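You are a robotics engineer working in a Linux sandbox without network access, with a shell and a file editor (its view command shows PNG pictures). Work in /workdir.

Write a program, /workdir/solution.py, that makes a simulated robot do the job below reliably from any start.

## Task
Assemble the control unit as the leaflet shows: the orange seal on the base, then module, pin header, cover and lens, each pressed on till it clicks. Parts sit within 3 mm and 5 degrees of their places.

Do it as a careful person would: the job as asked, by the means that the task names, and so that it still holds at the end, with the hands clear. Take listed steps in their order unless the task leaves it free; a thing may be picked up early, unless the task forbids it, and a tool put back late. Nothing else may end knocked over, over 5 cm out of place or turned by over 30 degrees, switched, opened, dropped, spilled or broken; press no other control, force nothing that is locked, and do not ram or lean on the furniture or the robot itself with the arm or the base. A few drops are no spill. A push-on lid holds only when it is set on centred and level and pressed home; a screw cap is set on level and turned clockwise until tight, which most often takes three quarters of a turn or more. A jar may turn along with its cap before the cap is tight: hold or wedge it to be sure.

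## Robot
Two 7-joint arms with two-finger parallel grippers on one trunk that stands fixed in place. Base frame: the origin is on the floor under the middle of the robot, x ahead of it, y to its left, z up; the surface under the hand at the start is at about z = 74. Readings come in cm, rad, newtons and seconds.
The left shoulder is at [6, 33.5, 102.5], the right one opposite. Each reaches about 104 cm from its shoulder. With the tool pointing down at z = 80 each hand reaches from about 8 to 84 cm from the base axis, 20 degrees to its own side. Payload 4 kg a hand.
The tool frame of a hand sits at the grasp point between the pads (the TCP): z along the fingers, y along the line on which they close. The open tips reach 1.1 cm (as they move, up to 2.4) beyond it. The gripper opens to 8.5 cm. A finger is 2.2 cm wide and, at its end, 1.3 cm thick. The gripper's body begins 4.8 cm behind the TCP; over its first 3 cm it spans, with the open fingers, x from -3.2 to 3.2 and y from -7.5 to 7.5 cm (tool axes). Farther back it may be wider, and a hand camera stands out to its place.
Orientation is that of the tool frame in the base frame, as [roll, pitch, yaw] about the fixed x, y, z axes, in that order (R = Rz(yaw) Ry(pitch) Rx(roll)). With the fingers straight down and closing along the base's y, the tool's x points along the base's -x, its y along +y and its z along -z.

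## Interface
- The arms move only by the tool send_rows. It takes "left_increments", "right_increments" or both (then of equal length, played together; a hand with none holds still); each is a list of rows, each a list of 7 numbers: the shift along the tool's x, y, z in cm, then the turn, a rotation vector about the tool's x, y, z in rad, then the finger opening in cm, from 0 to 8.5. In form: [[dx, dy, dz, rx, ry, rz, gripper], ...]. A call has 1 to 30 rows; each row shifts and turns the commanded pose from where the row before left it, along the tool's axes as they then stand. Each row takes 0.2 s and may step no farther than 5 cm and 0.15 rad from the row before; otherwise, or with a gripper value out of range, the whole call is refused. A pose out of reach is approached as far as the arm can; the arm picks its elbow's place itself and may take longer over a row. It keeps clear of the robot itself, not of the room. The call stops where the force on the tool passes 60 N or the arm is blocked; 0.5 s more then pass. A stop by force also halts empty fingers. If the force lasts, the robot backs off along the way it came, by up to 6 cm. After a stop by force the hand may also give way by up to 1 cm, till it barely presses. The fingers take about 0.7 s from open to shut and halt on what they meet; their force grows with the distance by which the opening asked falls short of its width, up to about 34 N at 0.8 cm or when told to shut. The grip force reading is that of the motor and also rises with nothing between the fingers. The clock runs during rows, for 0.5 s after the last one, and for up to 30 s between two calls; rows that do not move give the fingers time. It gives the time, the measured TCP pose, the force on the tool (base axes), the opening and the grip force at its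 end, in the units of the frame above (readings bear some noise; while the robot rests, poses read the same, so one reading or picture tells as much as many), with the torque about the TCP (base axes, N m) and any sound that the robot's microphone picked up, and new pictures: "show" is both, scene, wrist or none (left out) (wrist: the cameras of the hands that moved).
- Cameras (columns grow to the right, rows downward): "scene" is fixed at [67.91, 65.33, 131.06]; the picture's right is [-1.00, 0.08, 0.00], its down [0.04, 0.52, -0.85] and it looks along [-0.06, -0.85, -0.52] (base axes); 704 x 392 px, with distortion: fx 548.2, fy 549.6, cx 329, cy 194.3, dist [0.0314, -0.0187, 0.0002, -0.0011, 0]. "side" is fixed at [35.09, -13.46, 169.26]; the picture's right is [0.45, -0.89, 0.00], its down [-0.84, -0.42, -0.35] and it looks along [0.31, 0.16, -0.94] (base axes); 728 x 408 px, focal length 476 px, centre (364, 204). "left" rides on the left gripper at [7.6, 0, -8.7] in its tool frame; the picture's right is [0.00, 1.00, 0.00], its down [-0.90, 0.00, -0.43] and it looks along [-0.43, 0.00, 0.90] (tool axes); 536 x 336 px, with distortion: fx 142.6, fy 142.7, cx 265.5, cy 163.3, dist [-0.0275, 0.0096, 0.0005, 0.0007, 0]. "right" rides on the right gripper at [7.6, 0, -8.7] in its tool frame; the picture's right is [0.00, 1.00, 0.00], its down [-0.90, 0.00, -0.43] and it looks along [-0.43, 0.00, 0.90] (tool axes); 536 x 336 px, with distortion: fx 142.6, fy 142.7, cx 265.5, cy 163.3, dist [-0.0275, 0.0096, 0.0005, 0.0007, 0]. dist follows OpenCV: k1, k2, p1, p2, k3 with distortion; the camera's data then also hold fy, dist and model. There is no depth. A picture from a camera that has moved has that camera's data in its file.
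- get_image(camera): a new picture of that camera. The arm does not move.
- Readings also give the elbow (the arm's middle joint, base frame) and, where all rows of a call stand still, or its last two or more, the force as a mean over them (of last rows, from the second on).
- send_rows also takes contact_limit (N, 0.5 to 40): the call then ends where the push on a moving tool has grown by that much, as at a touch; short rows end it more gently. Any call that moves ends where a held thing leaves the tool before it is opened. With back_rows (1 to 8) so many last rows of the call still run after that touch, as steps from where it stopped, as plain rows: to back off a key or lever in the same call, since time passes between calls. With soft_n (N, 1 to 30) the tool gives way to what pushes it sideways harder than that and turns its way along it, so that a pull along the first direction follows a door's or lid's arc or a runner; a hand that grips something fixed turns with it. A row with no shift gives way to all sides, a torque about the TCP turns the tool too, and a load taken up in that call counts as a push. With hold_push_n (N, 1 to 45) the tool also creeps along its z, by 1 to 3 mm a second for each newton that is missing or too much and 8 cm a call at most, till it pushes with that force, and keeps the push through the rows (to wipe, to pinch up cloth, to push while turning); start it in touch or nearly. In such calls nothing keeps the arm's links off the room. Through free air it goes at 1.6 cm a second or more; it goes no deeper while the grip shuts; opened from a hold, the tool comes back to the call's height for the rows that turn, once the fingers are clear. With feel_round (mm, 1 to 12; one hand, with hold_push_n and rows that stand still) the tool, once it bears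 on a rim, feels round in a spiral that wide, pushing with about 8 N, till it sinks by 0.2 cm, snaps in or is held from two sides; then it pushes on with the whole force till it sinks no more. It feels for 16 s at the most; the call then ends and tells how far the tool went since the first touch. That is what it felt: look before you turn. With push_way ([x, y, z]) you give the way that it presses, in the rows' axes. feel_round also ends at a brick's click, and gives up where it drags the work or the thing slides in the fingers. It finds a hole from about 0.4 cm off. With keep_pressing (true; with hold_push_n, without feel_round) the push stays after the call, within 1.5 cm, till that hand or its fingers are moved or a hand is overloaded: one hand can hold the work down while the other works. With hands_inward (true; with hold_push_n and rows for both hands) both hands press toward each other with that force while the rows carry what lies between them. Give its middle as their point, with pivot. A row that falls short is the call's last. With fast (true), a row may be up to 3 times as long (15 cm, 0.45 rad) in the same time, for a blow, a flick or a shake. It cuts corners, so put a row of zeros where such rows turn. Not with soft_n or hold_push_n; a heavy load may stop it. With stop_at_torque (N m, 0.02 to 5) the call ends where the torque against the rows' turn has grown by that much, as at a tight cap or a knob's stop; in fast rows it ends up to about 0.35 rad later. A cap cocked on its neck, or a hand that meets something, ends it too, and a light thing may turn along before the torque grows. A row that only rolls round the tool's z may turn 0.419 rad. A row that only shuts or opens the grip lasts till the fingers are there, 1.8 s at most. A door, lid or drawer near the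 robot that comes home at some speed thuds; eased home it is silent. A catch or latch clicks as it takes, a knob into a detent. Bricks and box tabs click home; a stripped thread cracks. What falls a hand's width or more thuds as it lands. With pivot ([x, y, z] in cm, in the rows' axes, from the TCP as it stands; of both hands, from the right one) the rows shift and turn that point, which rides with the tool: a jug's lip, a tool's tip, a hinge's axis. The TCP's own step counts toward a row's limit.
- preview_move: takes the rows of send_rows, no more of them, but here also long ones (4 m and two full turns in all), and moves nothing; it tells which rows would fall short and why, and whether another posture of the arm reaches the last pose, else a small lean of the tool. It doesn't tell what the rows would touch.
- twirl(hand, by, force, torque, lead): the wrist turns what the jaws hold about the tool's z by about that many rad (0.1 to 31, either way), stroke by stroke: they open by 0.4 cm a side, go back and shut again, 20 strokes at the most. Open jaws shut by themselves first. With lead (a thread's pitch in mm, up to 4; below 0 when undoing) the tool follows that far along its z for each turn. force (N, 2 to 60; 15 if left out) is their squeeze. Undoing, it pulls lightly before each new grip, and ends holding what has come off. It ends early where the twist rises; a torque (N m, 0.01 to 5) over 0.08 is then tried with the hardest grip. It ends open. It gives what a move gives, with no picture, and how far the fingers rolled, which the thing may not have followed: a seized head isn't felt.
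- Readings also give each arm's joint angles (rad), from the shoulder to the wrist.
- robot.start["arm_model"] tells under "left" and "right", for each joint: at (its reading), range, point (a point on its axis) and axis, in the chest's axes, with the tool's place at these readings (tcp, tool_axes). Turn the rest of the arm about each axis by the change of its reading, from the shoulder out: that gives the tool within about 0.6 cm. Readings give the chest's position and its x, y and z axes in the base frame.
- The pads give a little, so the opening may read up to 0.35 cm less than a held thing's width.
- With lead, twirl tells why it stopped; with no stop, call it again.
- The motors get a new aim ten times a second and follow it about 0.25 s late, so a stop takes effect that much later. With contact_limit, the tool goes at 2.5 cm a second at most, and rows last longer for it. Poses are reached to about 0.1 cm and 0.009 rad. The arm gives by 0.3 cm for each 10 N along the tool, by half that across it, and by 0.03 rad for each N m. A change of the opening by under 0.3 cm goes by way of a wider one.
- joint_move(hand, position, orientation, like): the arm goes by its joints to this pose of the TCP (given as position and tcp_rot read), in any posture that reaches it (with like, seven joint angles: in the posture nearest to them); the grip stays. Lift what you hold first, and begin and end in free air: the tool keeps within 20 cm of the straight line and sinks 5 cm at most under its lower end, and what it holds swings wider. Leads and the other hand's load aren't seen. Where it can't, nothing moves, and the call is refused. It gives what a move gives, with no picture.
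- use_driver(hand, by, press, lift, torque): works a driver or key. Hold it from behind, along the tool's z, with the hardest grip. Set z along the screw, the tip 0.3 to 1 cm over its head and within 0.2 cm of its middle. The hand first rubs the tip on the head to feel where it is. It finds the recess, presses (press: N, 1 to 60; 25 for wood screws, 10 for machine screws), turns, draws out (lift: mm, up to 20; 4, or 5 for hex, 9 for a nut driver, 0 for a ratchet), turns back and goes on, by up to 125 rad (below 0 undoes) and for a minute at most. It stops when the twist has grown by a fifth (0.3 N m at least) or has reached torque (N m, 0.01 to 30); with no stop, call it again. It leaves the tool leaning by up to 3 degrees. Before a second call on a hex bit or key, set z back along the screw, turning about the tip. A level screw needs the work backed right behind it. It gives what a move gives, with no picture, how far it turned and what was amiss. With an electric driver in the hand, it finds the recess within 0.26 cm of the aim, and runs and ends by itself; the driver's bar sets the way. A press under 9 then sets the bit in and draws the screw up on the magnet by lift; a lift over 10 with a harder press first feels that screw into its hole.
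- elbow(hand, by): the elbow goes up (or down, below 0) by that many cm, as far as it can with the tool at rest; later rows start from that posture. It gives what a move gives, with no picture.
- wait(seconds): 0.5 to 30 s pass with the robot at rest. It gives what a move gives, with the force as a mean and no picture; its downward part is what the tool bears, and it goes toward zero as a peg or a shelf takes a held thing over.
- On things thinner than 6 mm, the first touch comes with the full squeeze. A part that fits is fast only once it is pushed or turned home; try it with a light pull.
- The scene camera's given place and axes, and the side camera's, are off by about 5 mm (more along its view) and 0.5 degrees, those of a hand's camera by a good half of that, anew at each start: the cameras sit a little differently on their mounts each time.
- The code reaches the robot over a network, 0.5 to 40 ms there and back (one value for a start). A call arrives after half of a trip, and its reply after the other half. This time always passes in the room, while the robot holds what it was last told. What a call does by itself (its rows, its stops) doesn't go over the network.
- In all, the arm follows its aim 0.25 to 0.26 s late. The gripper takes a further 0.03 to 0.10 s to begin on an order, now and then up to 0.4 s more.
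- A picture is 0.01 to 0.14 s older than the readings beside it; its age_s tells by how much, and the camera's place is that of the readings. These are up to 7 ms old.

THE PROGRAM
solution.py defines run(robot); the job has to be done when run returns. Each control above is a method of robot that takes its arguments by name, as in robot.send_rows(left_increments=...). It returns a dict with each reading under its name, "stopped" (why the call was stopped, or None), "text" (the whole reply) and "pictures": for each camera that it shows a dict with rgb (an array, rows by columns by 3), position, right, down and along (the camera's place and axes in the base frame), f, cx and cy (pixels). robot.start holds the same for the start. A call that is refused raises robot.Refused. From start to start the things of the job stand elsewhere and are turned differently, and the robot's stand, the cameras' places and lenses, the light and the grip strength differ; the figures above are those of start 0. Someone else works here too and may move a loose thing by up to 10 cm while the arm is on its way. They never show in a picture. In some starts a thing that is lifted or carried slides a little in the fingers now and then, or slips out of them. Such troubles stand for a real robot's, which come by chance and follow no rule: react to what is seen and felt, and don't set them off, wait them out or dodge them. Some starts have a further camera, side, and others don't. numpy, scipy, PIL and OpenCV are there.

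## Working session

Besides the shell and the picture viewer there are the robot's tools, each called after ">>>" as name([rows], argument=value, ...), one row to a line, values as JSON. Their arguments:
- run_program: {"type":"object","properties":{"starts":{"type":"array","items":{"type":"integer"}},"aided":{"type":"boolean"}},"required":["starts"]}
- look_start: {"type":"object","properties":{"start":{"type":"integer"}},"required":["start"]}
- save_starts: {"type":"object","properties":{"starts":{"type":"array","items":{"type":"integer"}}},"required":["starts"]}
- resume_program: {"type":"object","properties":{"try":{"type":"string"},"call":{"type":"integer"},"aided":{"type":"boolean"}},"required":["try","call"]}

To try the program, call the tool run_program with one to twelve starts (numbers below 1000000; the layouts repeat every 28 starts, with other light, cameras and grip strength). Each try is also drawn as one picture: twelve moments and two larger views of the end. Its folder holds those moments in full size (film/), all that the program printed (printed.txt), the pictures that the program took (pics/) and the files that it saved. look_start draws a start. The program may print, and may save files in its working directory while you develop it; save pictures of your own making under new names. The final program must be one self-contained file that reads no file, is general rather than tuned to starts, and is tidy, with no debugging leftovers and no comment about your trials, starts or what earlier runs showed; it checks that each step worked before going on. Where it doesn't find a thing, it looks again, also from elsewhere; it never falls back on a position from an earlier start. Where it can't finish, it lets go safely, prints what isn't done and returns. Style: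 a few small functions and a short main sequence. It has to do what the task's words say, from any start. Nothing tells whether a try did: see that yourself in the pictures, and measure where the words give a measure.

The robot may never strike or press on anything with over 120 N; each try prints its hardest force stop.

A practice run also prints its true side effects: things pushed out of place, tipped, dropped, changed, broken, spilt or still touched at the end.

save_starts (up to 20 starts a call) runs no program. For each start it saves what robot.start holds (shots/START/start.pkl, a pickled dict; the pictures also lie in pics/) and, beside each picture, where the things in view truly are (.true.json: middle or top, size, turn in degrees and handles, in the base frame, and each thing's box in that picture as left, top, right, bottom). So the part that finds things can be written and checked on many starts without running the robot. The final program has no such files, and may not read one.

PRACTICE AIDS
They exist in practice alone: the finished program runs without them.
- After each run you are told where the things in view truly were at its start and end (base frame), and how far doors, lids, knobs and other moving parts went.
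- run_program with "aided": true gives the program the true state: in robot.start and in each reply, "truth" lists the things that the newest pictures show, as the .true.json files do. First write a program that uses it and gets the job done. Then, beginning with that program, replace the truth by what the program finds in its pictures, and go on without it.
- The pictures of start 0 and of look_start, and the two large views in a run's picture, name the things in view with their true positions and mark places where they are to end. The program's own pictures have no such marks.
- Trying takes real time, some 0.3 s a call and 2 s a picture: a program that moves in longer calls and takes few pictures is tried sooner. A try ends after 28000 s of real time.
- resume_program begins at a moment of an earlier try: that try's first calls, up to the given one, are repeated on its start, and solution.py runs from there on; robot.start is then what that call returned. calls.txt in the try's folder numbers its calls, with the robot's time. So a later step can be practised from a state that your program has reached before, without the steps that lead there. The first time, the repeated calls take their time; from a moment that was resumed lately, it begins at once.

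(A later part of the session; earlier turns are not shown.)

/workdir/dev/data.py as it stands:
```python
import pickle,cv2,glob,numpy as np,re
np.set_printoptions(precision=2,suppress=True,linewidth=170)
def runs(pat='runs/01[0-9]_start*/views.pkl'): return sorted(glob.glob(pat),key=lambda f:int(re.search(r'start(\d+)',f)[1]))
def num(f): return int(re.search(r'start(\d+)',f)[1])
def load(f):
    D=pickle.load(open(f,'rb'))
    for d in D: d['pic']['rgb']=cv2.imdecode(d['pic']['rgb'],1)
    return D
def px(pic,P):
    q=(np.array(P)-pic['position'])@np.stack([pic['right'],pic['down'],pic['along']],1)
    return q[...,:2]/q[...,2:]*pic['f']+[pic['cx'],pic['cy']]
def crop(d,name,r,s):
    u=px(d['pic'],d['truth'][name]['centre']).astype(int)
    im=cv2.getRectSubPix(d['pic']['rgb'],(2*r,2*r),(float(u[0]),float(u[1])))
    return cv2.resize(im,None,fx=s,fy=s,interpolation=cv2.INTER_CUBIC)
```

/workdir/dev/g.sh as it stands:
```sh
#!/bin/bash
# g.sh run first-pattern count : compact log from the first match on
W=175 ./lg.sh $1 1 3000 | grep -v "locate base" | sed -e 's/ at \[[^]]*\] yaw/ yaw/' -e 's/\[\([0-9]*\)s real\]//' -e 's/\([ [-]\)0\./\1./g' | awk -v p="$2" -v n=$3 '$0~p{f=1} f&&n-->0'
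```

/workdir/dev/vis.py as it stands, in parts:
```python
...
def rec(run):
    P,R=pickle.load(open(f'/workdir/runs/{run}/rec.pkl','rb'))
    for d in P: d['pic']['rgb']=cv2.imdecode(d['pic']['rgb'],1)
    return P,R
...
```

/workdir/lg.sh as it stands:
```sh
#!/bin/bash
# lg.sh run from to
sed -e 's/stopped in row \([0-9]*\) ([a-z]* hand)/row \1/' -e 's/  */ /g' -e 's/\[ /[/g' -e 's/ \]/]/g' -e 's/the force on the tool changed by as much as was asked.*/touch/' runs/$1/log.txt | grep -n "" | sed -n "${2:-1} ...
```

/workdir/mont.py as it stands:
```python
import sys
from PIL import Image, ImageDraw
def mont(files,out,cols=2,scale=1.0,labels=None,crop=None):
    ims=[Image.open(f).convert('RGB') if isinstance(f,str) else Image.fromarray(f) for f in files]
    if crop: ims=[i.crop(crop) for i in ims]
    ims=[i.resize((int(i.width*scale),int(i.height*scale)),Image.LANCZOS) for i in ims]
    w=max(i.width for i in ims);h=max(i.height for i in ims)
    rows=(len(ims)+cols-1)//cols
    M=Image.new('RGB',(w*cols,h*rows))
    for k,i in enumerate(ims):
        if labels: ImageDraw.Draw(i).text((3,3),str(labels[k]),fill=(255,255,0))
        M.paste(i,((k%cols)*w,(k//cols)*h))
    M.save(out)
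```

```bash
cd /workdir; dev/g.sh 021_start14 "SCENARIO drop lens" 80; echo ------; dev/g.sh 021_start15 "SCENARIO drop lens" 70
```

```text
135:SCENARIO drop lens [61.98 -11.58 83.22]
136:SETBACK the lens has slipped out of the fingers
137: moved signal lens [55.8, -23.1, 74.9] -> [62.1, -11.9, 78.5] 57.0 180
138: > right 1450s [62.96 -12.14 81.22] right hand out of reach, approached as far as the arm can: row 2 (row 2: joint 7 at its end (1 is at the shoulder); short by .0 cm and
139: > right 1451s [62.97 -12.15 81.23] right hand out of reach, approached as far as the arm can: row 2 (row 2: joint 7 at its end (1 is at the shoulder); short by .1 cm and
141:sits lens r #141 yaw 152 tilt .1 share [. . .] | err [2.22 -1.01 -.35] yaw 5 true tilt 180 | vs expected [.03 -.06 .04] [.1 . .5]
142: > right 1465s [62.8 -12.19 81.26] right hand out of reach, approached as far as the arm can: row 2 (row 2: joint 7 at its end (1 is at the shoulder); short by .3 cm and 
143: > right 1466s [62.81 -12.21 81.27] right hand out of reach, approached as far as the arm can: row 2 (row 2: joint 7 at its end (1 is at the shoulder); short by .5 cm and
144: > right 1466s [62.9 -12.32 82.31] right hand out of reach, approached as far as the arm can: row 1 (row 1: joint 7 at its end (1 is at the shoulder); short by .7 cm and 
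145: > right 1467s [62.92 -12.3 82.33] right hand out of reach, approached as far as the arm can: row 2 (row 2: joint 7 at its end (1 is at the shoulder); short by .4 cm and 
146: > right 1468s [62.91 -12.3 82.32] right hand out of reach, approached as far as the arm can: row 2 (row 2: joint 7 at its end (1 is at the shoulder); short by .5 cm and 
147:SETBACK the right hand does not get to [62. -12. 87.]
148: > right 1469s [62.91 -12.3 82.32] right hand out of reach, approached as far as the arm can: row 2 (row 2: joint 7 at its end (1 is at the shoulder); short by .1 cm and 
149: > right 1470s [62.92 -12.3 82.32] right hand out of reach, approached as far as the arm can: row 2 (row 2: joint 7 at its end (1 is at the shoulder); short by .1 cm and 
151:sits lens r #144 yaw 150 tilt .0 share [. . .] | err [2.23 -1.05 -.31] yaw 3 true tilt 180 | vs expected [.02 -.02 .08] [. -. -1.5]
152: > right 1496s [62.05 -11.87 87.58] right hand out of reach, approached as far as the arm can: row 2 (row 2: joint 7 at its end (1 is at the shoulder); short by .1 cm and
153: > right 1497s [62.05 -11.88 87.58] right hand out of reach, approached as far as the arm can: row 2 (row 2: joint 7 at its end (1 is at the shoulder); short by .1 cm and
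154:locate lens r #147 yaw 6 tilt .1 share [.62 .8 .81] | err [. .02 -.18] yaw 9 true tilt 180
155: preview right right hand would fall short: row 1, 2, 3, 4, 5, 6 (row 1: joint 7 at its end (1 is at the shoulder); short by .8 cm and .611 rad; another posture of the a
156:PLAN lens cost .12 right width 1.3 hold [-.35 . 3.05] lean 6/6 roll -1.4/-.9 direct True 
157:hover lens r #148 yaw 6 tilt .3 share [.7 .8 .82 .8] | err [.05 . -.23] yaw 9 true tilt 180
158: took 1.28 [.02 -.02 -.] [.5 -.2 -.1] 15.6
160: truly off [-.08 .02] slid -.21 tilt 179 yaw -10
161: > right 1538s [64.58 -13.15 80.72] row 5: touch
162: pushed [-.01 .04 -.4] 1.9 3 row 5: touch
164: truly off [.05 -.02] slid -.16 tilt 180 yaw -10
165: > right 1556s [64.64 -13.09 80.71] row 3: touch
166: pushed [.04 -.05 -.38] .1 3 row 3: touch
167: moved signal lens [64.2, -12.9, 79.7] -> [64.3, -12.9, 78.7] 81.0 178
168: > right 1570s [62.98 -12.16 81.19] right hand out of reach, approached as far as the arm can: row 2 (row 2: joint 7 at its end (1 is at the shoulder); short by .1 cm and
169: > right 1571s [62.99 -12.16 81.22] right hand out of reach, approached as far as the arm can: row 2 (row 2: joint 7 at its end (1 is at the shoulder); short by .0 cm and
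171:sits lens r #155 yaw 150 tilt .0 share [.85 .84 .83] | err [.06 -.01 -.22] yaw 9 true tilt 178 | vs expected [. -.06 .37] [. -. -.5]
172: > right 1582s [62.99 -12.16 81.21] right hand out of reach, approached as far as the arm can: row 2 (row 2: joint 7 at its end (1 is at the shoulder); short by .2 cm and
173: > right 1584s [62.99 -12.16 81.21] right hand out of reach, approached as far as the arm can: row 2 (row 2: joint 7 at its end (1 is at the shoulder); short by .3 cm and
174: > right 1586s [62.96 -12.14 81.63] right hand out of reach, approached as far as the arm can: row 1 (row 1: joint 7 at its end (1 is at the shoulder); short by .2 cm and
175: > right 1587s [62.97 -12.15 81.63] right hand out of reach, approached as far as the arm can: row 1 (row 1: joint 7 at its end (1 is at the shoulder); short by .3 cm and
176: > right 1589s [62.98 -12.16 81.63] right hand out of reach, approached as far as the arm can: row 1 (row 1: joint 7 at its end (1 is at the shoulder); short by .1 cm and
177: pushed [1.14 -1.09 -.38] -.2 3 None
178: > right 1590s [62.99 -12.16 81.63] right hand out of reach, approached as far as the arm can: row 1 (row 1: joint 7 at its end (1 is at the shoulder); short by .4 cm and
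179: > right 1593s [63.04 -12.16 81.59] right hand out of reach, approached as far as the arm can: row 2 (row 2: joint 7 at its end (1 is at the shoulder); short by .5 cm and
180: > right 1594s [63.04 -12.16 81.59] right hand out of reach, approached as far as the arm can: row 2 (row 2: joint 7 at its end (1 is at the shoulder); short by .3 cm and
181: > right 1597s [63.04 -12.16 81.59] right hand out of reach, approached as far as the arm can: row 1 (row 1: joint 7 at its end (1 is at the shoulder); short by .3 cm and
182: > right 1598s [63.04 -12.16 81.59] right hand out of reach, approached as far as the arm can: row 1 (row 1: joint 7 at its end (1 is at the shoulder); short by .4 cm and
183: > right 1634s [58.44 -14.57 79.65] right hand out of reach, approached as far as the arm can: row 25 (row 25: joint 7 at its end (1 is at the shoulder); short by .3 cm a
184: pushed [-2.78 -3.24 1.37] -.4 3 None
185: > right 1634s [58.46 -14.58 79.68] right hand out of reach, approached as far as the arm can: row 1 (row 1: joint 7 at its end (1 is at the shoulder); short by .6 cm and
186: > right 1638s [58.35 -14.59 81.32] right hand out of reach, approached as far as the arm can: row 2 (row 2: joint 7 at its end (1 is at the shoulder); short by .6 cm and
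187: > right 1638s [58.34 -14.57 81.3] right hand out of reach, approached as far as the arm can: row 2 (row 2: joint 7 at its end (1 is at the shoulder); short by .6 cm and 
188: > right 1639s [58.34 -14.7 81.61] right hand out of reach, approached as far as the arm can: row 1 (row 1: joint 7 at its end (1 is at the shoulder); short by 1.5 cm and 
189: > right 1640s [58.34 -14.7 81.6] right hand out of reach, approached as far as the arm can: row 2 (row 2: joint 7 at its end (1 is at the shoulder); short by .6 cm and 0
190: > right 1641s [58.35 -14.7 81.6] right hand out of reach, approached as far as the arm can: row 2 (row 2: joint 7 at its end (1 is at the shoulder); short by .6 cm and 0
191:SETBACK the right hand does not get to [64. -13. 85.]
192: > right 1642s [58.35 -14.7 81.6] right hand out of reach, approached as far as the arm can: row 2 (row 2: joint 7 at its end (1 is at the shoulder); short by .3 cm and 0
193: > right 1643s [58.34 -14.7 81.6] right hand out of reach, approached as far as the arm can: row 2 (row 2: joint 7 at its end (1 is at the shoulder); short by .4 cm and 0
194: > right 1644s [58.32 -14.78 82.07] right hand out of reach, approached as far as the arm can: row 1 (row 1: joint 7 at its end (1 is at the shoulder); short by 1.3 cm and
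195: > right 1645s [58.33 -14.74 82.06] right hand out of reach, approached as far as the arm can: row 2 (row 2: joint 7 at its end (1 is at the shoulder); short by .5 cm and
196: > right 1646s [58.33 -14.74 82.05] right hand out of reach, approached as far as the arm can: row 2 (row 2: joint 7 at its end (1 is at the shoulder); short by .4 cm and
197: > right 1648s [58.23 -15.1 82.04] right hand out of reach, approached as far as the arm can: row 2 (row 2: joint 7 at its end (1 is at the shoulder); short by 4.1 cm and 
198: > right 1649s [58.1 -15.54 82.09] right hand out of reach, approached as far as the arm can: row 2 (row 2: joint 7 at its end (1 is at the shoulder); short by 4.1 cm and 
199: > right 1649s [58.13 -15.53 82.5] right hand out of reach, approached as far as the arm can: row 1 (row 1: joint 7 at its end (1 is at the shoulder); short by 1.7 cm and 
200: > right 1650s [58.05 -15.95 82.49] right hand out of reach, approached as far as the arm can: row 2 (row 2: joint 7 at its end (1 is at the shoulder); short by 4.1 cm and
201: > right 1651s [57.9 -16.35 82.52] right hand out of reach, approached as far as the arm can: row 2 (row 2: joint 7 at its end (1 is at the shoulder); short by 4.1 cm and 
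202:END real 2191s cpu 314s sim 1651s pictures 156
------
75:SCENARIO drop lens [57.79 -2.59 83.56]
76:SETBACK the lens has slipped out of the fingers
77: moved signal lens [57.3, -15.2, 74.8] -> [61.1, -2.4, 74.9] -15.0 162
79:sits lens r #70 yaw 135 tilt .0 share [. . .] | err [-2.53 -3.66 3.25] yaw -0 true tilt 162 | vs expected [.09 -.01 .03] [. . -.4]
80:locate lens r #73 yaw 2 tilt .0 share [.83 .93 .89] | err [.06 .01 -.31] yaw -13 true tilt 162
81:PLAN lens cost .12 left width 1.3 hold [-.35 . 3.05] lean 6/6 roll 2.0/2.2 direct True 
82:hover lens l #77 yaw 2 tilt .9 share [.85 .88 .83 .81] | err [.05 .1 -.29] yaw -13 true tilt 162
83: took 1.42 [-.03 .02 .03] [.7 .6 .2] 12.3
85: truly off [-.03 -.] slid -.00 tilt 163 yaw 13
86: > left 833s [59.03 -5.97 80.82] row 4: touch
87: pushed [-.1 -. -.5] 1.1 1 row 4: touch
89: truly off [.12 .14] slid .05 tilt 166 yaw 11
90: > left 851s [58.98 -5.97 80.83] row 5: touch
91: pushed [-.06 -. -.52] 2.5 1 row 5: touch
93: truly off [-.03 .14] slid -.03 tilt 169 yaw 10
94: > left 871s [58.97 -5.97 80.79] row 6: touch
95: pushed [-.05 . -.48] 1.4 1 row 6: touch
96: moved signal lens [58.5, -6.2, 79.7] -> [58.5, -6.1, 78.7] -36.0 170
98:sits lens r #86 yaw 135 tilt .0 share [.83 .79 .87] | err [.11 -.02 -.18] yaw -9 true tilt 170 | vs expected [.05 -.01 .39] [. -. -.3]
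99: > right 925s [58.84 -6.04 81.86] row 7: touch
100: pushed [.03 .23 -.59] 2.2 2 row 7: touch
101: > right 941s [55.59 -3.19 81.01] row 5: touch
102: pushed [.01 -.06 .03] .1 2 row 5: touch
103:locate lens r #89 yaw 11 tilt .1 share [.86 .79 .8] | err [.09 -.03 -.34] yaw -11 true tilt 164
104:PLAN lens cost .11 left width 1.3 hold [. . 3.09] lean 0/0 roll -.8/2.2 direct True 
105:hover lens l #93 yaw 11 tilt .1 share [.89 .82 .76 .83] | err [.07 .03 -.31] yaw -11 true tilt 164
106: took 1.32 [-.04 -.03 -.08] [.3 . -.6] 11.4
108: truly off [.05 -.07] slid -.39 tilt 164 yaw 11
109: > left 1018s [58.69 -6.14 80.63] row 5: touch
110: pushed [-.02 -.08 -.19] 1.8 1 row 5: touch
111: moved signal lens [58.6, -6.0, 79.9] -> [58.5, -6.1, 78.7] 143.0 154
113:sits lens r #98 yaw 136 tilt .0 share [.91 .89 .86] | err [.1 -.07 -.1] yaw -7 true tilt 154 | vs expected [-.01 .02 .47] [. -. .9]
114: pushed [.14 .02 -.32] 12.5 2 None
115: > right 1086s [55.62 -3.12 80.99] row 4: touch
116: pushed [.04 .02 .05] 2.1 2 row 4: touch
117:locate lens r #101 yaw -59 tilt 89.2 share [.89 .8 .84] | err [.12 .02 -.18] yaw -9 true tilt 128
118:PLAN lens cost 1.87 right width 1.3 hold [1.88 . 2.26] lean 20/70 roll -.4/-1.8 direct True 
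119:hover lens r #102 yaw -80 tilt 90.0 share [.89 .83 .86 .82] | err [.11 .01 -.09] yaw -0 true tilt 128
120: took 1.34 [-.01 -.03 -.14] [-.9 -.5 2.2] 11.0
122: > right 1132s [56.85 -3.11 82.88] row 12: the held thing left the tool
123:SETBACK the lens has slipped out of the fingers
124: moved signal lens [55.4, 2.4, 81.5] -> [71.8, -11.0, 74.6] 159.0 90
126:sits lens r #106 yaw 135 tilt .0 share [. . .] | err [-13.23 4.95 3.56] yaw 6 true tilt 90 | vs expected [.12 -.01 .03] [. . .4]
127:locate lens r #109 yaw 6 tilt .1 share [. . .] | err [-17.6 6.31 3.18] yaw -3 true tilt 90
128:locate lens r #112 yaw -77 tilt 87.5 share [.91 .87 .95] | err [.11 -.02 .02] yaw 4 true tilt 90
129:PLAN lens cost 4.04 right width 1.3 hold [2.08 . 2.26] lean 18/70 roll -2.1/-1.3 direct True 
130:hover lens r #119 yaw -79 tilt 86.9 share [.91 .87 .95 .94] | err [.11 -.01 .07] yaw 2 true tilt 90
131: > right 1252s [71.4 -12.38 77.24] row 5: touch
132: > right 1265s [71.36 -12.23 77.25] row 5: touch
133:SETBACK something is in the way to the lens
135:sits lens r #122 yaw 136 tilt .0 share [. . .] | err [-13.27 4.93 3.52] yaw 6 true tilt 90 | vs expected [.11 .01 -.] [-. . .4]
136:locate lens r #125 yaw -90 tilt 87.0 share [.92 .86 .92] | err [.1 -.01 .03] yaw -10 true tilt 90
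137:PLAN lens cost 3.61 right width 1.3 hold [1.94 . 2.51] lean 25/62 roll 1.1/1.4 direct True 
138:hover lens r #132 yaw -91 tilt 86.7 share [.93 .85 .91 .91] | err [.1 -.02 .04] yaw -11 true tilt 90
139: > right 1368s [71.43 -12.67 77.25] row 4: touch
140: > right 1377s [71.36 -12.69 77.28] row 4: touch
141:SETBACK something is in the way to the lens
143:sits lens r #135 yaw 135 tilt .0 share [. . .] | err [-13.23 4.93 3.56] yaw 5 true tilt 90 | vs expected [.1 -. .03] [. . -.3]
144:locate lens r #138 yaw -82 tilt 88.1 share [.91 .88 .92] | err [.11 -.02 .05] yaw -2 true tilt 90
145:PLAN lens cost 4.33 right width 1.3 hold [1.43 . 3.24] lean 65/25 roll 1.3/1.6 direct True 
146:hover lens r #145 yaw -103 tilt 89.6 share [.91 .87 .93 .91] | err [.11 -.02 .05] yaw 7 true tilt 90
147: > right 1478s [70.62 -15.12 77.12] row 4: touch
148: > right 1482s [70.28 -15.62 77.34] row 4: touch
149:SETBACK something is in the way to the lens
151:sits lens r #148 yaw 135 tilt .0 share [. . .] | err [-13.24 4.85 3.55] yaw 4 true tilt 90 | vs expected [.12 . .03] [. . .3]
152:locate lens r #151 yaw -85 tilt 87.5 share [.9 .85 .95] | err [.14 -.1 -.] yaw -6 true tilt 90
153:PLAN lens cost 3.97 right width 1.3 hold [1.94 . 2.51] lean 26/62 roll 1.1/1.4 direct True 
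154:hover lens r #158 yaw -86 tilt 87.2 share [.91 .85 .93 .93] | err [.15 -.09 .02] yaw -7 true tilt 90
155: > right 1586s [71.41 -12.74 77.24] row 4: touch
156: > right 1598s [71.33 -12.75 77.28] row 4: touch
```

```bash
cd /workdir; cat dev/crop.py; python3 - <<'EOF'
import pickle, numpy as np
np.set_printoptions(precision=2, suppress=True, linewidth=170)
P,R=pickle.load(open('runs/021_start14/rec.pkl','rb'))
for i in range(132,len(P)):
    p=P[i]; t=p['tool']; h=np.arctan2(t[1,0]+t[0,1],t[0,0]-t[1,1]); sign=1 if p['side']=='left' else -1
    arm=t[:3,3]-31*t[:3,2]-np.array([6,33.5*sign,102.5]); b=np.arctan2(arm[1],arm[0])
    print(i,p['side'],t[:3,3],'head %.2f roll %.2f'%(h,(sign*(b-h)-.5+np.pi)%(2*np.pi)-np.pi+.5),np.array(p['q']))
EOF
grep -n "joint 7" runs/021_start14/log.txt | head -3; tail -5 runs/021_start14/calls.txt | cut -c1-400
```

```text
# crop.py run:idx:part ... -> pics/m.png, crops round the true place
import sys;sys.path.insert(0,'/workdir/dev')
from vis import *
ims=[];cache={};labels=[]
for a in sys.argv[1:]:
    run,ks,n,*r=a.split(':');r=float(r[0]) if r else 4
    if run not in cache: cache[run]=rec(run)
    P,R=cache[run]
    for k in ks.split(','):
        d=P[int(k)];h=FH();h.balance=np.ones(3);h.tool=d['tool'];h.grip=d['grip'];v=hand_view(h,d['pic']);t=d['truth'][NAMES[n]]
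        c=np.array([t['centre']]);p=v.project(c)[0];w=r*v.lens[0,0]/apply(np.linalg.inv(v.camera),c)[0,2];s=150/w
        ims.append(cv2.warpAffine(np.clip(v.rgb*1.3,0,255).astype(np.uint8),np.array([[s,0,150-s*p[0]],[0,s,150-s*p[1]]]),(300,300),flags=cv2.INTER_CUBIC));labels.append(f"{run[4:]} {k} t{t['tilt']}")
mont(ims,'pics/m.png',min(4,len(ims)),labels=labels)
132 right [55.17  1.79 80.61] head -0.51 roll -1.13 [ 0.14  1.49 -1.69  1.17 -1.61 -1.71  1.31]
133 right [57.03 -8.8  83.79] head -0.50 roll -0.95 [-0.09  1.43 -1.7   1.31 -1.69 -1.73  1.4 ]
134 right [ 62.93 -12.26  82.22] head -0.50 roll -0.86 [-0.12  1.44 -1.65  1.15 -1.66 -1.7   1.6 ]
135 right [ 55.73 -23.15  81.14] head -1.09 roll -1.30 [-0.44  1.44 -1.66  1.58 -1.7  -1.66  0.9 ]
136 right [ 55.8  -22.84  81.44] head 0.76 roll 0.55 [-0.42  1.49 -1.75  1.58 -1.65 -1.74  2.73]
137 right [ 55.71 -22.9   81.36] head 1.10 roll 0.89 [-0.4   1.58 -1.86  1.58 -1.57 -1.85  3.06]
138 right [ 55.96 -23.09  80.68] head -1.13 roll -1.33 [-0.44  1.43 -1.64  1.58 -1.71 -1.64  0.87]
139 right [ 63.03 -12.32  81.25] head -0.95 roll -1.30 [-0.12  1.44 -1.61  1.15 -1.67 -1.67  1.16]
140 right [ 63.01 -12.17  81.27] head 0.91 roll 0.55 [-0.12  1.46 -1.66  1.15 -1.64 -1.69  3.01]
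141 right [ 62.97 -12.15  81.23] head 0.96 roll 0.61 [-0.12  1.48 -1.7   1.16 -1.6  -1.72  3.06]
142 right [ 62.91 -12.3   82.32] head 0.97 roll 0.61 [-0.11  1.49 -1.75  1.16 -1.57 -1.76  3.06]
143 right [ 63.04 -12.25  81.28] head 0.90 roll 0.55 [-0.11  1.5  -1.74  1.15 -1.56 -1.75  3.  ]
144 right [ 62.94 -12.24  81.18] head -0.94 roll -1.30 [-0.12  1.49 -1.7   1.15 -1.6  -1.72  1.15]
145 right [ 61.94 -11.42  87.26] head -0.93 roll -1.31 [-0.09  1.38 -1.71  1.12 -1.69 -1.77  1.16]
146 right [ 62.07 -11.85  87.6 ] head 0.92 roll 0.55 [-0.1   1.38 -1.72  1.12 -1.69 -1.78  3.02]
147 right [ 62.05 -11.88  87.58] head 0.98 roll 0.61 [-0.07  1.46 -1.89  1.12 -1.54 -1.9   3.06]
148 right [ 62.1  -11.87  83.  ] head -0.94 roll -1.36 [-0.09  1.36 -1.54  1.21 -1.68 -1.67  1.08]
149 right [56.98 -8.58 83.84] head -0.54 roll -1.00 [-0.09  1.38 -1.62  1.31 -1.75 -1.67  1.36]
150 right [ 64.62 -13.15  81.7 ] head -0.51 roll -0.88 [-0.12  1.41 -1.57  1.2  -1.61 -1.63  1.56]
151 right [56.95 -8.95 83.78] head -0.52 roll -0.97 [-0.1   1.38 -1.62  1.32 -1.75 -1.67  1.38]
152 right [ 64.59 -13.12  81.75] head -0.51 roll -0.88 [-0.13  1.4  -1.56  1.2  -1.62 -1.62  1.56]
153 right [ 62.97 -12.32  81.32] head -0.94 roll -1.30 [-0.12  1.41 -1.56  1.15 -1.72 -1.63  1.17]
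154 right [ 63.04 -12.2   81.2 ] head 0.91 roll 0.55 [-0.12  1.46 -1.64  1.15 -1.65 -1.68  3.01]
155 right [ 62.99 -12.16  81.21] head 0.96 roll 0.61 [-0.11  1.51 -1.75  1.15 -1.56 -1.75  3.06]
102:    > right 1284s [ 63.06 -12.32  81.26] right hand out of reach, approached as far as the arm can: row 2 (row 2: joint 7 at its end (1 is at the shoulder); short by 0.1 cm and 0.07 rad)
103:    > right 1285s [ 63.05 -12.32  81.29] right hand out of reach, approached as far as the arm can: row 2 (row 2: joint 7 at its end (1 is at the shoulder); short by 0.1 cm and 0.122 rad)
106:    > right 1299s [ 63.05 -12.32  81.28] right hand out of reach, approached as far as the arm can: row 2 (row 2: joint 7 at its end (1 is at the shoulder); short by 0.9 cm and 0.122 rad)
963 1647.6 s send_rows
964 1648.6 s send_rows
965 1649.3 s send_rows
966 1650.3 s send_rows
967 1651.2 s send_rows
```

```bash
cd /workdir; python3 dev/crop.py 021_start15:110,111,112,119,132:lens:5 >/dev/null; ls -la pics/m.png
```

```text
-rw-r--r-- 1 agent agent 293267 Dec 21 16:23 pics/m.png
```

View /workdir/pics/m.png

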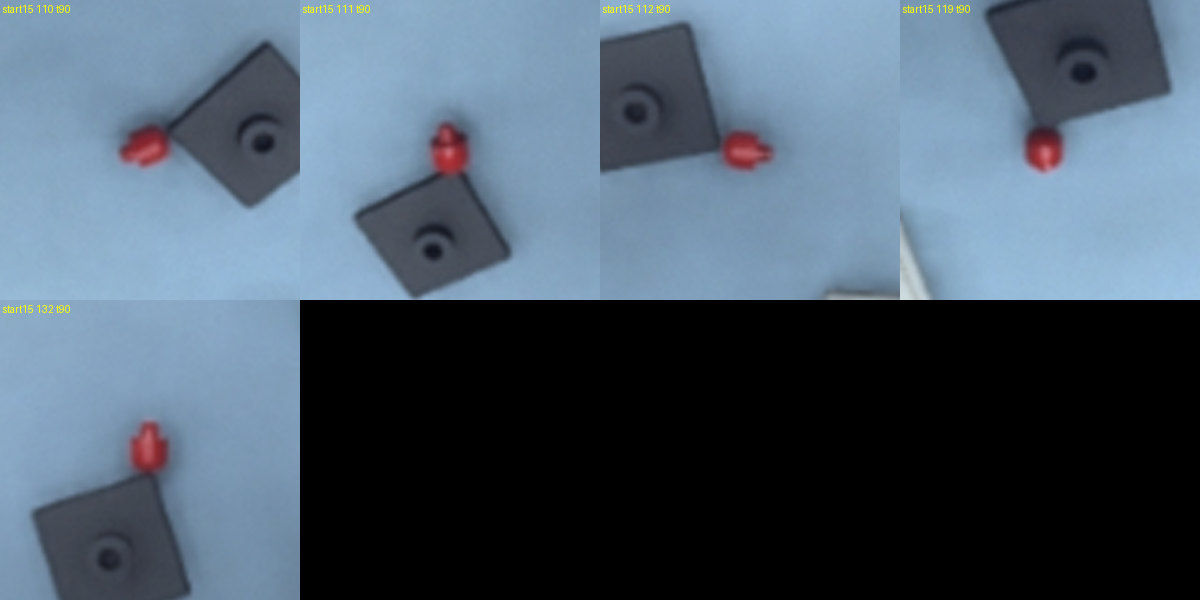

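```bash
cd /workdir; python3 - <<'EOF'
import pickle, numpy as np
np.set_printoptions(precision=2, suppress=True, linewidth=170)
P,R=pickle.load(open('runs/021_start14/rec.pkl','rb'))
last=None
for i in range(90,132):
    p=P[i]; t=p['tool']; h=np.arctan2(t[1,0]+t[0,1],t[0,0]-t[1,1]); sign=1 if p['side']=='left' else -1
    if sign>0: continue
    arm=t[:3,3]-31*t[:3,2]-np.array([6,33.5*sign,102.5]); b=np.arctan2(arm[1],arm[0])
    print(i,p['side'],t[:3,3],'z',t[:3,2],'roll %.2f'%((sign*(b-h)-.5+np.pi)%(2*np.pi)-np.pi+.5),np.array(p['q']))
EOF
W=170 ./lg.sh 021_start14 86 103 | grep -v "locate base"
```

```text
90 right [48.5   0.16 81.95] z [-0. -0. -1.] roll 2.40 [ 0.29  0.9  -0.69  1.45  0.62  1.02  1.94]
91 right [48.46  0.3  82.33] z [ 0. -0. -1.] roll 0.55 [ 0.53  0.79 -0.23  1.46  0.21  0.92  0.39]
92 right [48.57  0.2  82.33] z [-0.  0. -1.] roll -1.30 [ 0.8   0.78  0.25  1.48 -0.22  0.92 -1.11]
93 right [48.58  0.24 80.54] z [ 0.  0. -1.] roll 2.03 [ 0.33  0.89 -0.61  1.47  0.58  0.96  1.61]
94 right [ 62.84 -12.02  81.03] z [-0. -0. -1.] roll 2.39 [ 0.07  1.02 -0.63  1.16  0.58  1.14  2.04]
95 right [ 63.2  -12.48  81.35] z [ 0.  0. -1.] roll 0.56 [ 0.24  0.93 -0.21  1.17  0.19  1.05  0.45]
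96 right [ 63.14 -12.38  81.15] z [ 0.  0. -1.] roll -1.30 [ 0.46  0.93  0.24  1.18 -0.22  1.06 -1.15]
97 right [ 59.91 -30.86  88.84] z [ 0. -0. -1.] roll -1.30 [ 0.23  0.69  0.34  1.41 -0.24  1.07 -1.11]
98 right [ 59.52 -30.89  88.96] z [ 0. -0. -1.] roll 0.55 [-0.04  0.68 -0.14  1.41  0.1   1.06  0.48]
99 right [ 59.79 -30.89  88.99] z [ 0.  0. -1.] roll 2.40 [-0.29  0.76 -0.61  1.39  0.45  1.13  2.07]
100 right [ 59.82 -30.99  83.76] z [-0.   -0.01 -1.  ] roll 1.07 [-0.1   0.77 -0.25  1.45  0.21  0.96  0.92]
101 right [ 59.37 -18.25  84.72] z [-0.  0. -1.] roll 0.75 [ 0.14  0.78 -0.22  1.38  0.18  1.    0.63]
102 right [ 60.77 -11.05  80.68] z [-0.  0. -1.] roll 0.67 [ 0.27  0.91 -0.21  1.25  0.2   1.    0.55]
103 right [ 58.09 -32.74  81.94] z [ 0. -0. -1.] roll 2.40 [-0.33  0.83 -0.58  1.53  0.53  0.94  2.  ]
104 right [ 58.39 -32.62  81.95] z [-0.    0.01 -1.  ] roll 0.55 [-0.06  0.75 -0.11  1.53  0.09  0.87  0.49]
105 right [ 58.14 -32.91  82.01] z [ 0. -0. -1.] roll -1.30 [ 0.23  0.76  0.39  1.56 -0.34  0.89 -1.01]
106 right [ 58.21 -32.12  80.65] z [-0. -0. -1.] roll 0.60 [-0.06  0.77 -0.13  1.54  0.12  0.84  0.52]
107 right [ 62.86 -12.27  81.38] z [ 0.  0. -1.] roll 2.39 [ 0.07  1.   -0.62  1.17  0.57  1.13  2.05]
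108 right [ 63.13 -12.34  81.05] z [-0. -0. -1.] roll 0.56 [ 0.26  0.94 -0.19  1.16  0.18  1.06  0.45]
109 right [ 63.06 -12.37  81.33] z [ 0.    0.01 -1.  ] roll -1.30 [ 0.46  0.92  0.25  1.19 -0.24  1.05 -1.14]
110 right [ 59.05 -27.73  88.33] z [ 0.   -0.01 -1.  ] roll -1.30 [ 0.29  0.69  0.33  1.44 -0.23  1.05 -1.1 ]
111 right [ 59.23 -27.91  88.08] z [-0.  0. -1.] roll 0.55 [ 0.01  0.69 -0.15  1.42  0.11  1.04  0.47]
112 right [ 59.11 -27.77  88.23] z [ 0.  0. -1.] roll 2.40 [-0.25  0.77 -0.62  1.42  0.47  1.1   2.05]
113 right [ 65.24 -33.92  81.77] z [-0. -0. -1.] roll 2.60 [-0.3   0.97 -0.59  1.22  0.54  1.11  2.26]
114 right [ 65.23 -34.14  82.14] z [ 0.  0. -1.] roll 0.75 [-0.1   0.89 -0.15  1.23  0.14  1.03  0.67]
115 right [ 65.33 -33.98  81.93] z [-0.   -0.01 -1.  ] roll -1.10 [ 0.14  0.89  0.3   1.24 -0.27  1.05 -0.92]
119 right [ 57.05 -18.08  93.85] z [ 0. -0. -1.] roll 2.60 [-0.1   0.72 -0.72  1.33  0.48  1.26  2.25]
120 right [66.06 -9.73 94.04] z [-0.    0.01 -1.  ] roll -0.37 [ 0.36  0.91 -0.03  0.77  0.01  1.46 -0.37]
121 right [61.95 -9.13 94.06] z [ 0.  0. -1.] roll -1.81 [ 0.52  0.8   0.27  1.   -0.2   1.36 -1.68]
122 right [ 62.55 -37.15  81.57] z [ 0.43  0.56 -0.7 ] roll -1.74 [-0.58  0.87 -0.18  1.73 -1.1   0.73 -0.81]
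123 right [ 62.99 -12.34  81.06] z [ 0. -0. -1.] roll -1.29 [-0.06  1.14 -1.01  1.17 -2.21 -1.28  1.32]
124 right [ 63.04 -12.26  81.27] z [-0. -0. -1.] roll 0.54 [-0.11  1.29 -1.33  1.14 -1.93 -1.48  3.06]
125 right [ 63.05 -12.32  81.27] z [-0.01 -0.   -1.  ] roll 0.61 [-0.11  1.5  -1.73  1.14 -1.58 -1.75  3.07]
126 right [ 63.05 -12.54  83.85] z [-0.01 -0.   -1.  ] roll 0.60 [-0.1   1.47 -1.76  1.12 -1.59 -1.79  3.07]
127 right [ 62.95 -12.27  81.2 ] z [ 0.01 -0.   -1.  ] roll 0.55 [-0.11  1.5  -1.73  1.16 -1.57 -1.75  3.  ]
128 right [ 63.09 -12.25  81.29] z [-0.  0. -1.] roll -1.30 [-0.11  1.49 -1.72  1.15 -1.58 -1.74  1.15]
129 right [57.92 -0.07 85.09] z [-0. -0. -1.] roll -1.30 [ 0.13  1.43 -1.73  1.07 -1.62 -1.78  1.19]
130 right [58.28 -0.08 85.04] z [ 0. -0. -1.] roll 0.56 [ 0.14  1.45 -1.77  1.06 -1.58 -1.8   3.06]
131 right [58.28 -0.09 85.04] z [ 0. -0. -1.] roll 0.56 [ 0.14  1.47 -1.81  1.06 -1.54 -1.83  3.06]
86:PLAN cover cost 0.19 right width 5.5 hold [0. 0. 2.6] lean 0/0 roll 0.6/-0.9 direct True [1504s real]
87:hover cover r #106 at [58.13 -32.21 75.48] yaw -143 tilt 0.3 share [0.82 0.87 0.86 0.83] | err [0.03 -0.01 -0.01] yaw -0 true tilt 0
88: took 5.47 [-0.05 0.06 -0.01] [-0.4 0.2 0.1] 20.2
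89:SCENARIO drop cover [59.12 -27.9 82.74]
90:SETBACK the cover has slipped out of the fingers
91: moved housing cover [58.1, -32.2, 75.5] -> [65.2, -33.6, 75.5] -126.0 177
92: moved signal lens [57.5, -25.1, 74.8] -> [55.7, -23.0, 74.9] 60.0 162
94:sits cover r #109 at [63.07 -12.3 75.37] yaw 152 tilt 4.7 share [0. 0. 0.] | err [-2.13 21.3 -0.12] yaw -82 true tilt 177 | vs expected [-0.1 0.11 -0.97] [4.4 1.6 0.9]
95:locate cover r #112 at [64.1 -33.09 75.39] yaw -159 tilt 76.6 share [-0.02 -0.06 0.05] | err [-1.1 0.51 -0.11] yaw -33 true tilt 177
96:locate cover r #115 at [65.26 -33.59 75.35] yaw -126 tilt 176.5 share [0.63 0.75 0.69] | err [0.06 0.01 -0.16] yaw 0 true tilt 177
97:PLAN cover cost 6.67 right width 5.5 hold [2.35 0. -0.15] lean 45/81 roll -1.8/-1.6 direct False [1697s real]
98:hover cover r #122 at [65.26 -33.59 75.36] yaw -126 tilt 177.2 share [0.63 0.73 0.69 0.4] | err [0.06 0.01 -0.14] yaw 0 true tilt 177
99: took 5.51 [-0.08 0. 0.02] [-0.3 0.3 -0.2] 16.0
100: pushed [0.24 0.02 0.03] 1.8 2 None
101: moved housing cover [65.2, -33.6, 75.5] -> [55.0, 1.7, 75.5] 151.0 0
102: > right 1284s [63.06 -12.32 81.26] right hand out of reach, approached as far as the arm can: row 2 (row 2: joint 7 at its end (1 is at the shoulder); short by 0.1 c
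103: > right 1285s [63.05 -12.32 81.29] right hand out of reach, approached as far as the arm can: row 2 (row 2: joint 7 at its end (1 is at the shoulder); short by 0.1 c
```

```bash
cd /workdir; python3 dev/crop.py 021_start11:142,143,144,147:lens:2 021_start14:107,108,109,135:lens:2 021_start15:68,69,70,73:lens:2 021_start15:74,75,76,77:lens:2 >/dev/null; cat dev/vis.py
```

```text
import sys;sys.path.insert(0,'/workdir/dev');sys.path.insert(0,'/workdir')
from data import *
from mont import mont
import time
for _f in ('a_motion','b_models','c_vision'): exec(compile(open(f'/workdir/src/{_f}.py').read(),_f,'exec'))
NAMES={'base':'housing base','seal':'frame seal','module':'driver module','header':'pin header','cover':'housing cover','lens':'signal lens'}
HALF={'base':.74,'seal':.2,'module':.9,'header':1.77,'cover':1.48,'lens':.85}
class FH:
    def __init__(s): s.mount=np.eye(4);s.grip=WIDE
def views(f):
    D=load(f);H={'left':FH(),'right':FH()}
    for d in D:
        h=H[d['side']];h.tool=d['tool'];d['view']=hand_view(h,d['pic'])
    return D,H
def true_pose(n,t):
    T=pose(t['centre'],np.radians(t['yaw'])*UP)
    if n=='module' and t['tilt']==8: T=T@pose(turn=(0,-np.radians(8),0))
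    T=T@pose((0,0,-HALF[n]))
    if t['tilt']==0: T[2,3]=t['foot_top_z'][0]
    return T
def show(patch,place,s=4):
    im=cv2.resize(patch.view.rgb[patch.box].clip(0,255).astype(np.uint8),None,fx=s,fy=s,interpolation=cv2.INTER_CUBIC);o=im.copy()
    faces,_=patch.draw(place,2)
    for i in faces:
        for c in patch.model[i][3]:
            if np.ptp(c[:,2])==0: cv2.polylines(o,[np.int32(((patch.view.project(apply(place,c))-patch.low+.5)*s-.5)*16)],True,(255,255,0),1,cv2.LINE_AA,4)
    return np.vstack([im,o])

FLAT=[2,2,.005,.001,.001,.3]
def calib(D,H):
    out={}
    for side in H:
        ds=[d for d in D if d['tag']=='housing base' and d['side']==side]
        t=ds[-1]['truth']['housing base'];ds=[d for d in ds if d['truth']['housing base']['centre']==t['centre']]
        T=true_pose('base',t)
        if len(ds)<3 or max(np.linalg.norm(d['tool'][:2,3]-T[:2,3]) for d in ds)>12 or np.ptp([np.degrees(d['q'][6]) for d in ds])<100: H[side].ok=False;continue
        H[side].ok=True
        P,c=refine(MODELS['base'],[d['view'] for d in ds],T,FLAT,True,(3,2,1.3,1,1,1,1))
        out[side]=(P,T,c,ds)
    return out

TURNS=dict(base=[(0,0,0)],seal=[(0,0,0)],module=[(0,-.14,0)],header=[(0,0,0),(0,np.pi/2,0),(np.pi/2,0,0)],cover=[(0,0,0)],lens=[(0,0,0),(0,np.pi/2,0)])

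def rec(run):
    P,R=pickle.load(open(f'/workdir/runs/{run}/rec.pkl','rb'))
    for d in P: d['pic']['rgb']=cv2.imdecode(d['pic']['rgb'],1)
    return P,R
def rviews(P,r,mount=None):
    h=FH();h.mount=r['mount'] if mount is None else mount;h.balance=np.ones(3);vs=[]
    for d in P[r['last']+1-r['n']:r['last']+1]:
        h.tool=d['tool'];h.grip=d['grip'];vs.append(hand_view(h,d['pic']))
    return vs
```

View /workdir/pics/m.png

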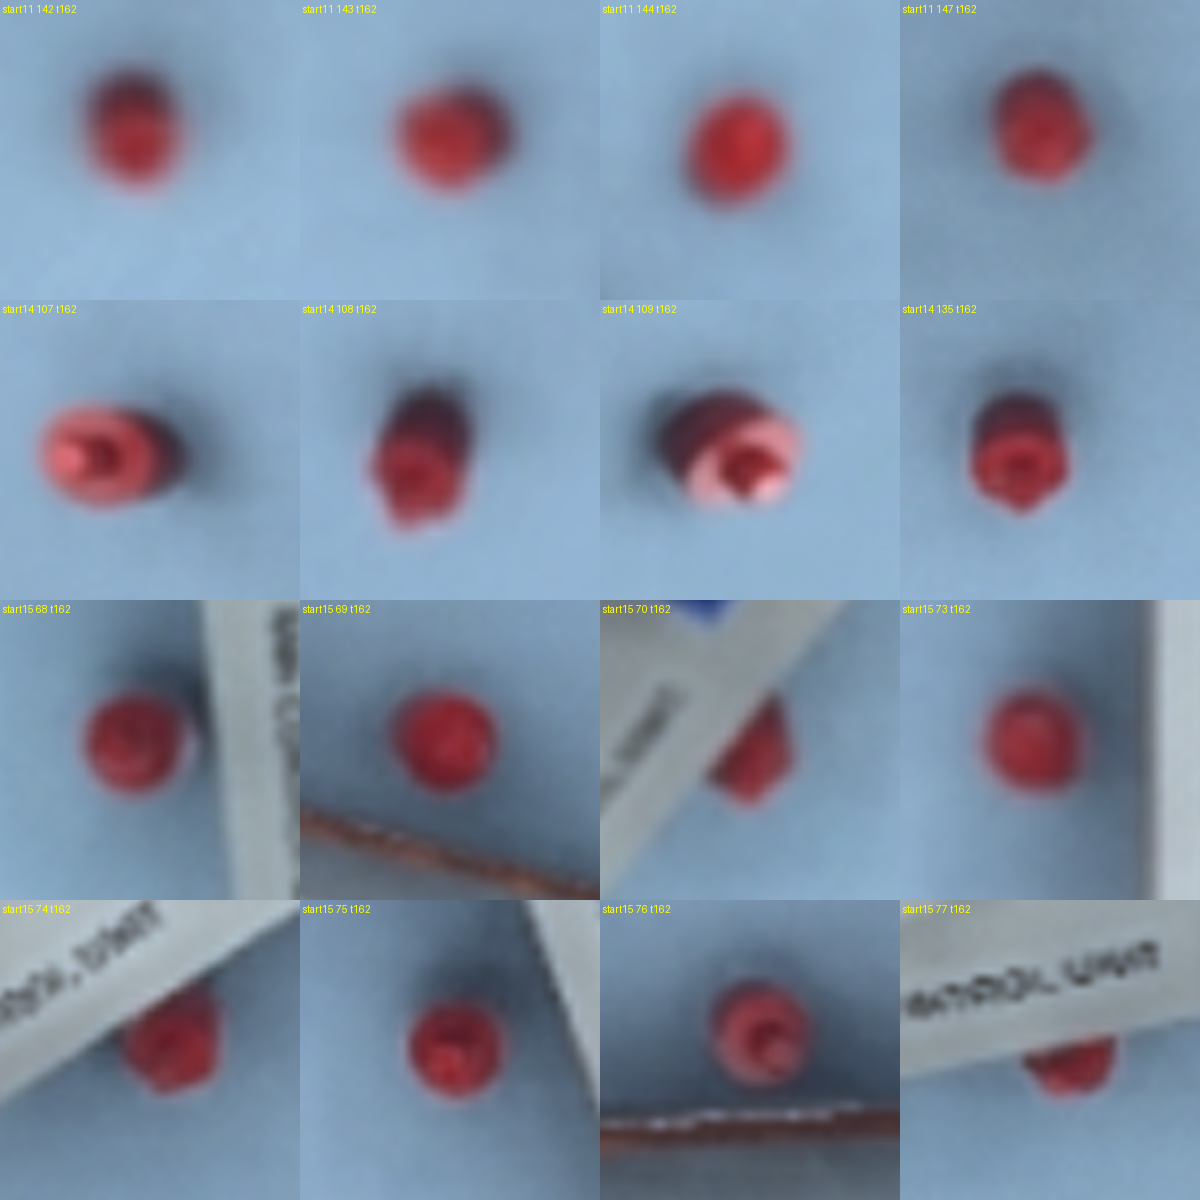

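```bash
cd /workdir; dev/g.sh 021_start20 "SCENARIO drop seal" 42; echo -----; dev/g.sh 021_start11 "SCENARIO drop seal" 40
```

```text
9:SCENARIO drop seal [59.25 -2.41 82.19]
10:SETBACK the seal has slipped out of the fingers
11: moved frame seal [48.6, -4.7, 74.2] -> [59.2, -2.3, 75.2] -98.0 11
13:sits seal r #22 yaw 168 tilt 5.2 share [. . .] | err [2.64 -.33 -.48] yaw 86 true tilt 11 | vs expected [-.14 . .14] [5.2 .1 .1]
14:locate seal r #25 yaw 82 tilt 11.3 share [.72 .74 .81] | err [.03 .05 -.03] yaw -0 true tilt 11
15:PLAN seal cost .66 right width 5.8 hold [-2.13 . 1.99] lean 11/0 roll .8/-.7 direct True 
16:hover seal r #26 yaw 82 tilt 11.4 share [.71 .74 .81 .75] | err [.04 .05 .03] yaw -0 true tilt 11
17: took 5.23 [.09 .16 -.25] [-.5 1. 3.] .8
18:SETBACK the fingers missed the seal
20:sits seal r #29 yaw 169 tilt 2.5 share [. . .] | err [1.89 -.2 -.23] yaw 88 true tilt 11 | vs expected [.21 -.06 .38] [-.7 2.4 .5]
21:locate seal r #32 yaw 81 tilt 11.1 share [.72 .78 .84] | err [.12 .04 .] yaw 0 true tilt 11
22:PLAN seal cost 1.56 left width 5.8 hold [-3.2 . 1.99] lean 11/0 roll 1.0/-.4 direct True 
23:hover seal l #36 yaw 81 tilt 11.2 share [.82 .73 .68 .78] | err [.05 .1 .] yaw 0 true tilt 11
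24: took 5.31 [.19 -.18 -.26] [-.4 -.4 4.6] 1.0
25:SETBACK the fingers missed the seal
27:sits seal r #39 yaw 169 tilt 4.7 share [. . .] | err [1.75 -.27 -.23] yaw 87 true tilt 11 | vs expected [-.01 -.03 .38] [2.8 -3.8 .6]
28:locate seal r #42 yaw 82 tilt 11.7 share [.76 .78 .81] | err [.1 .02 .03] yaw -0 true tilt 11
29:PLAN seal cost 1.17 right width 5.8 hold [-3.2 . 1.99] lean 12/0 roll .9/2.5 direct True 
30:hover seal r #43 yaw 82 tilt 11.4 share [.76 .78 .81 .78] | err [.11 .02 .03] yaw -0 true tilt 11
31: took 5.23 [.13 .07 -.24] [.1 1.3 3.7] 1.2
32:SETBACK the fingers missed the seal
34:sits seal r #46 yaw 170 tilt 6.7 share [. . .] | err [1.69 -.23 -.33] yaw 88 true tilt 11 | vs expected [-. -.01 .28] [4.6 -4.9 .7]
35:locate seal r #49 yaw 82 tilt 11.6 share [.76 .78 .82] | err [.09 .05 .02] yaw -0 true tilt 11
36:PLAN seal cost 1.19 right width 5.8 hold [-3.2 . 1.99] lean 12/0 roll .8/-.7 direct True 
37:hover seal r #50 yaw 82 tilt 11.6 share [.76 .78 .81 .77] | err [.09 .06 .02] yaw -0 true tilt 11
38: > right 430s [60.59 1.14 77.21] row 4: the held thing left the tool
39: took 5.26 [.21 .03 -.29] [-.1 1. .1] .5
40:SETBACK the fingers missed the seal
42:sits seal r #53 yaw 168 tilt 8.0 share [. . .] | err [1.5 -.62 -.46] yaw -87 true tilt 6 | vs expected [.03 -.02 .45] [4.7 -6.5 -.9]
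43:locate seal r #56 yaw 75 tilt 6.6 share [.76 .8 .84] | err [.1 -.02 -.08] yaw 0 true tilt 6
44:PLAN seal cost .66 left width 5.8 hold [-2.13 . 1.99] lean 7/0 roll 1.2/-.4 direct True 
45:hover seal l #60 yaw 75 tilt 6.2 share [.83 .74 .77 .8] | err [.02 .07 -.1] yaw 0 true tilt 6
46: took 5.78 [. .03 .03] [.4 .4 .7] 25.5
48: truly off [-.06 -.22] slid -.09 tilt 0 yaw 0
49: pushed [-.04 -.01 -.09] 2.5 0 None
50: moved frame seal [62.1, -2.4, 76.5] -> [62.1, -2.5, 74.7] -11.0 0
52:sits seal r #65 yaw 169 tilt .8 share [.73 .62 .65] | err [.09 .04 -.08] yaw -0 true tilt 0 | vs expected [-.07 .01 .03] [.5 .6 -.3]
53:locate module r #68 yaw -76 tilt 7.7 share [.52 .74 .81] | err [.06 -.02 .01] yaw -0 true tilt 8
54:PLAN module cost 1.56 left width 4.6 hold [-. -.71 2.96] lean 24/25 roll -.9/1.4 direct True 
55:hover module l #72 yaw -76 tilt 7.5 share [.82 .81 .74 .73] | err [-.04 .03 -.01] yaw 0 true tilt 8
56: took 4.60 [.03 -. .] [. -.3 2.4] 25.4
57:SCENARIO drop module [59.59 -4.78 83.24]
-----
9:SCENARIO drop seal [57.09 25.26 82.12]
10:SETBACK the seal has slipped out of the fingers
11: moved frame seal [47.7, 7.1, 74.2] -> [57.1, 25.3, 75.2] 118.0 0
13:sits seal l #19 yaw -174 tilt 3.3 share [. . .] | err [3.93 -21.7 -.39] yaw 68 true tilt 0 | vs expected [-.15 -.02 .15] [-3.2 -.4 .1]
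14:locate seal l #22 yaw 117 tilt .5 share [.87 .83 .88] | err [-.1 -.04 .08] yaw -1 true tilt 0
15:PLAN seal cost .21 left width 5.8 hold [. . 1.99] lean 0/0 roll .9/2.5 direct True 
16:hover seal l #23 yaw 117 tilt .4 share [.87 .83 .88 .87] | err [-.1 -.06 .05] yaw -1 true tilt 0
17: took 5.21 [.1 -.07 -.32] [.2 -.9 4.9] 3.3
18:SETBACK the fingers missed the seal
19: > left 229s [56.94 25.2 77.87] row 3: the held thing left the tool
21:sits seal l #26 yaw -174 tilt 4.2 share [. . .] | err [3.72 -21.7 -.38] yaw 69 true tilt 0 | vs expected [-.14 -.03 .16] [-4.2 -.3 -.2]
22:locate seal l #29 yaw 116 tilt .2 share [.89 .85 .89] | err [-.09 .02 .06] yaw -1 true tilt 0
23:PLAN seal cost .36 left width 5.8 hold [-1.07 . 1.99] lean 0/0 roll .9/-.6 direct True 
24:hover seal l #30 yaw 116 tilt .2 share [.89 .85 .9 .86] | err [-.08 .02 .06] yaw -1 true tilt 0
25: took 5.34 [.07 -.04 -.3] [. .2 4.2] 2.2
26:SETBACK the fingers missed the seal
28:sits seal l #33 yaw -174 tilt 2.9 share [. . .] | err [3.61 -21.79 -.36] yaw 69 true tilt 0 | vs expected [-.13 -.03 .17] [-2.9 -.1 -.1]
29:locate seal l #36 yaw 117 tilt .3 share [.9 .86 .9] | err [-.11 -.07 .03] yaw -0 true tilt 0
30:PLAN seal cost .66 left width 5.8 hold [-2.13 . 1.99] lean 0/0 roll .9/-.6 direct True 
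31:hover seal l #37 yaw 117 tilt .3 share [.9 .86 .9 .86] | err [-.1 -.06 .05] yaw -0 true tilt 0
32: took 5.18 [.1 -.02 -.33] [-.8 -1.2 4.1] 3.0
33:SETBACK the fingers missed the seal
34: > left 361s [58.31 23.48 77.84] row 3: the held thing left the tool
36:sits seal l #40 yaw -174 tilt 3.0 share [. . .] | err [3.42 -21.88 -.36] yaw 69 true tilt 0 | vs expected [-.15 -.03 .18] [-3. -.5 -.]
37:locate seal l #43 yaw 117 tilt .4 share [.9 .85 .89] | err [-.08 -.02 .03] yaw -0 true tilt 0
38:PLAN seal cost .27 left width 5.8 hold [. . 1.99] lean 0/0 roll 1.0/2.5 direct True 
39:hover seal l #44 yaw 117 tilt .3 share [.89 .85 .89 .88] | err [-.08 -.03 .03] yaw -0 true tilt 0
40: took 5.76 [-.01 .06 -.05] [-.3 -.1 .3] 14.0
42: truly off [.2 -.02] slid -.04 tilt 0 yaw -1
43: > left 449s [60.94 3.63 76.49] row 3: touch
44: pushed [-.03 -. .01] .9 0 row 3: touch
45: moved frame seal [60.8, 3.6, 76.5] -> [60.9, 3.6, 74.7] 5.0 0
47:sits seal l #49 yaw -175 tilt 1.4 share [.68 .63 .67] | err [-.08 -.02 -.03] yaw -0 true tilt 0 | vs expected [-.07 .07 .01] [-1.3 .5 -.1]
48:locate module l #52 yaw -45 tilt 7.0 share [.69 .84 .76] | err [-.06 -.03 .06] yaw -1 true tilt 8
49:PLAN module cost .37 left width 3.2 hold [.24 . 2.99] lean 2/6 roll .7/2.5 direct True 
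50:hover module l #53 yaw -45 tilt 7.1 share [.71 .84 .77 .82] | err [-.06 -.03 .06] yaw -1 true tilt 8
51: took 3.19 [.01 .01 .04] [-1.2 -.3 -.5] 14.7
52:SCENARIO drop module [61.36 -9.65 83.23]
53:SETBACK the module has slipped out of the fingers
54: moved driver module [46.8, 29.6, 74.8] -> [63.4, -9.4, 76.1] 4.0 51
```

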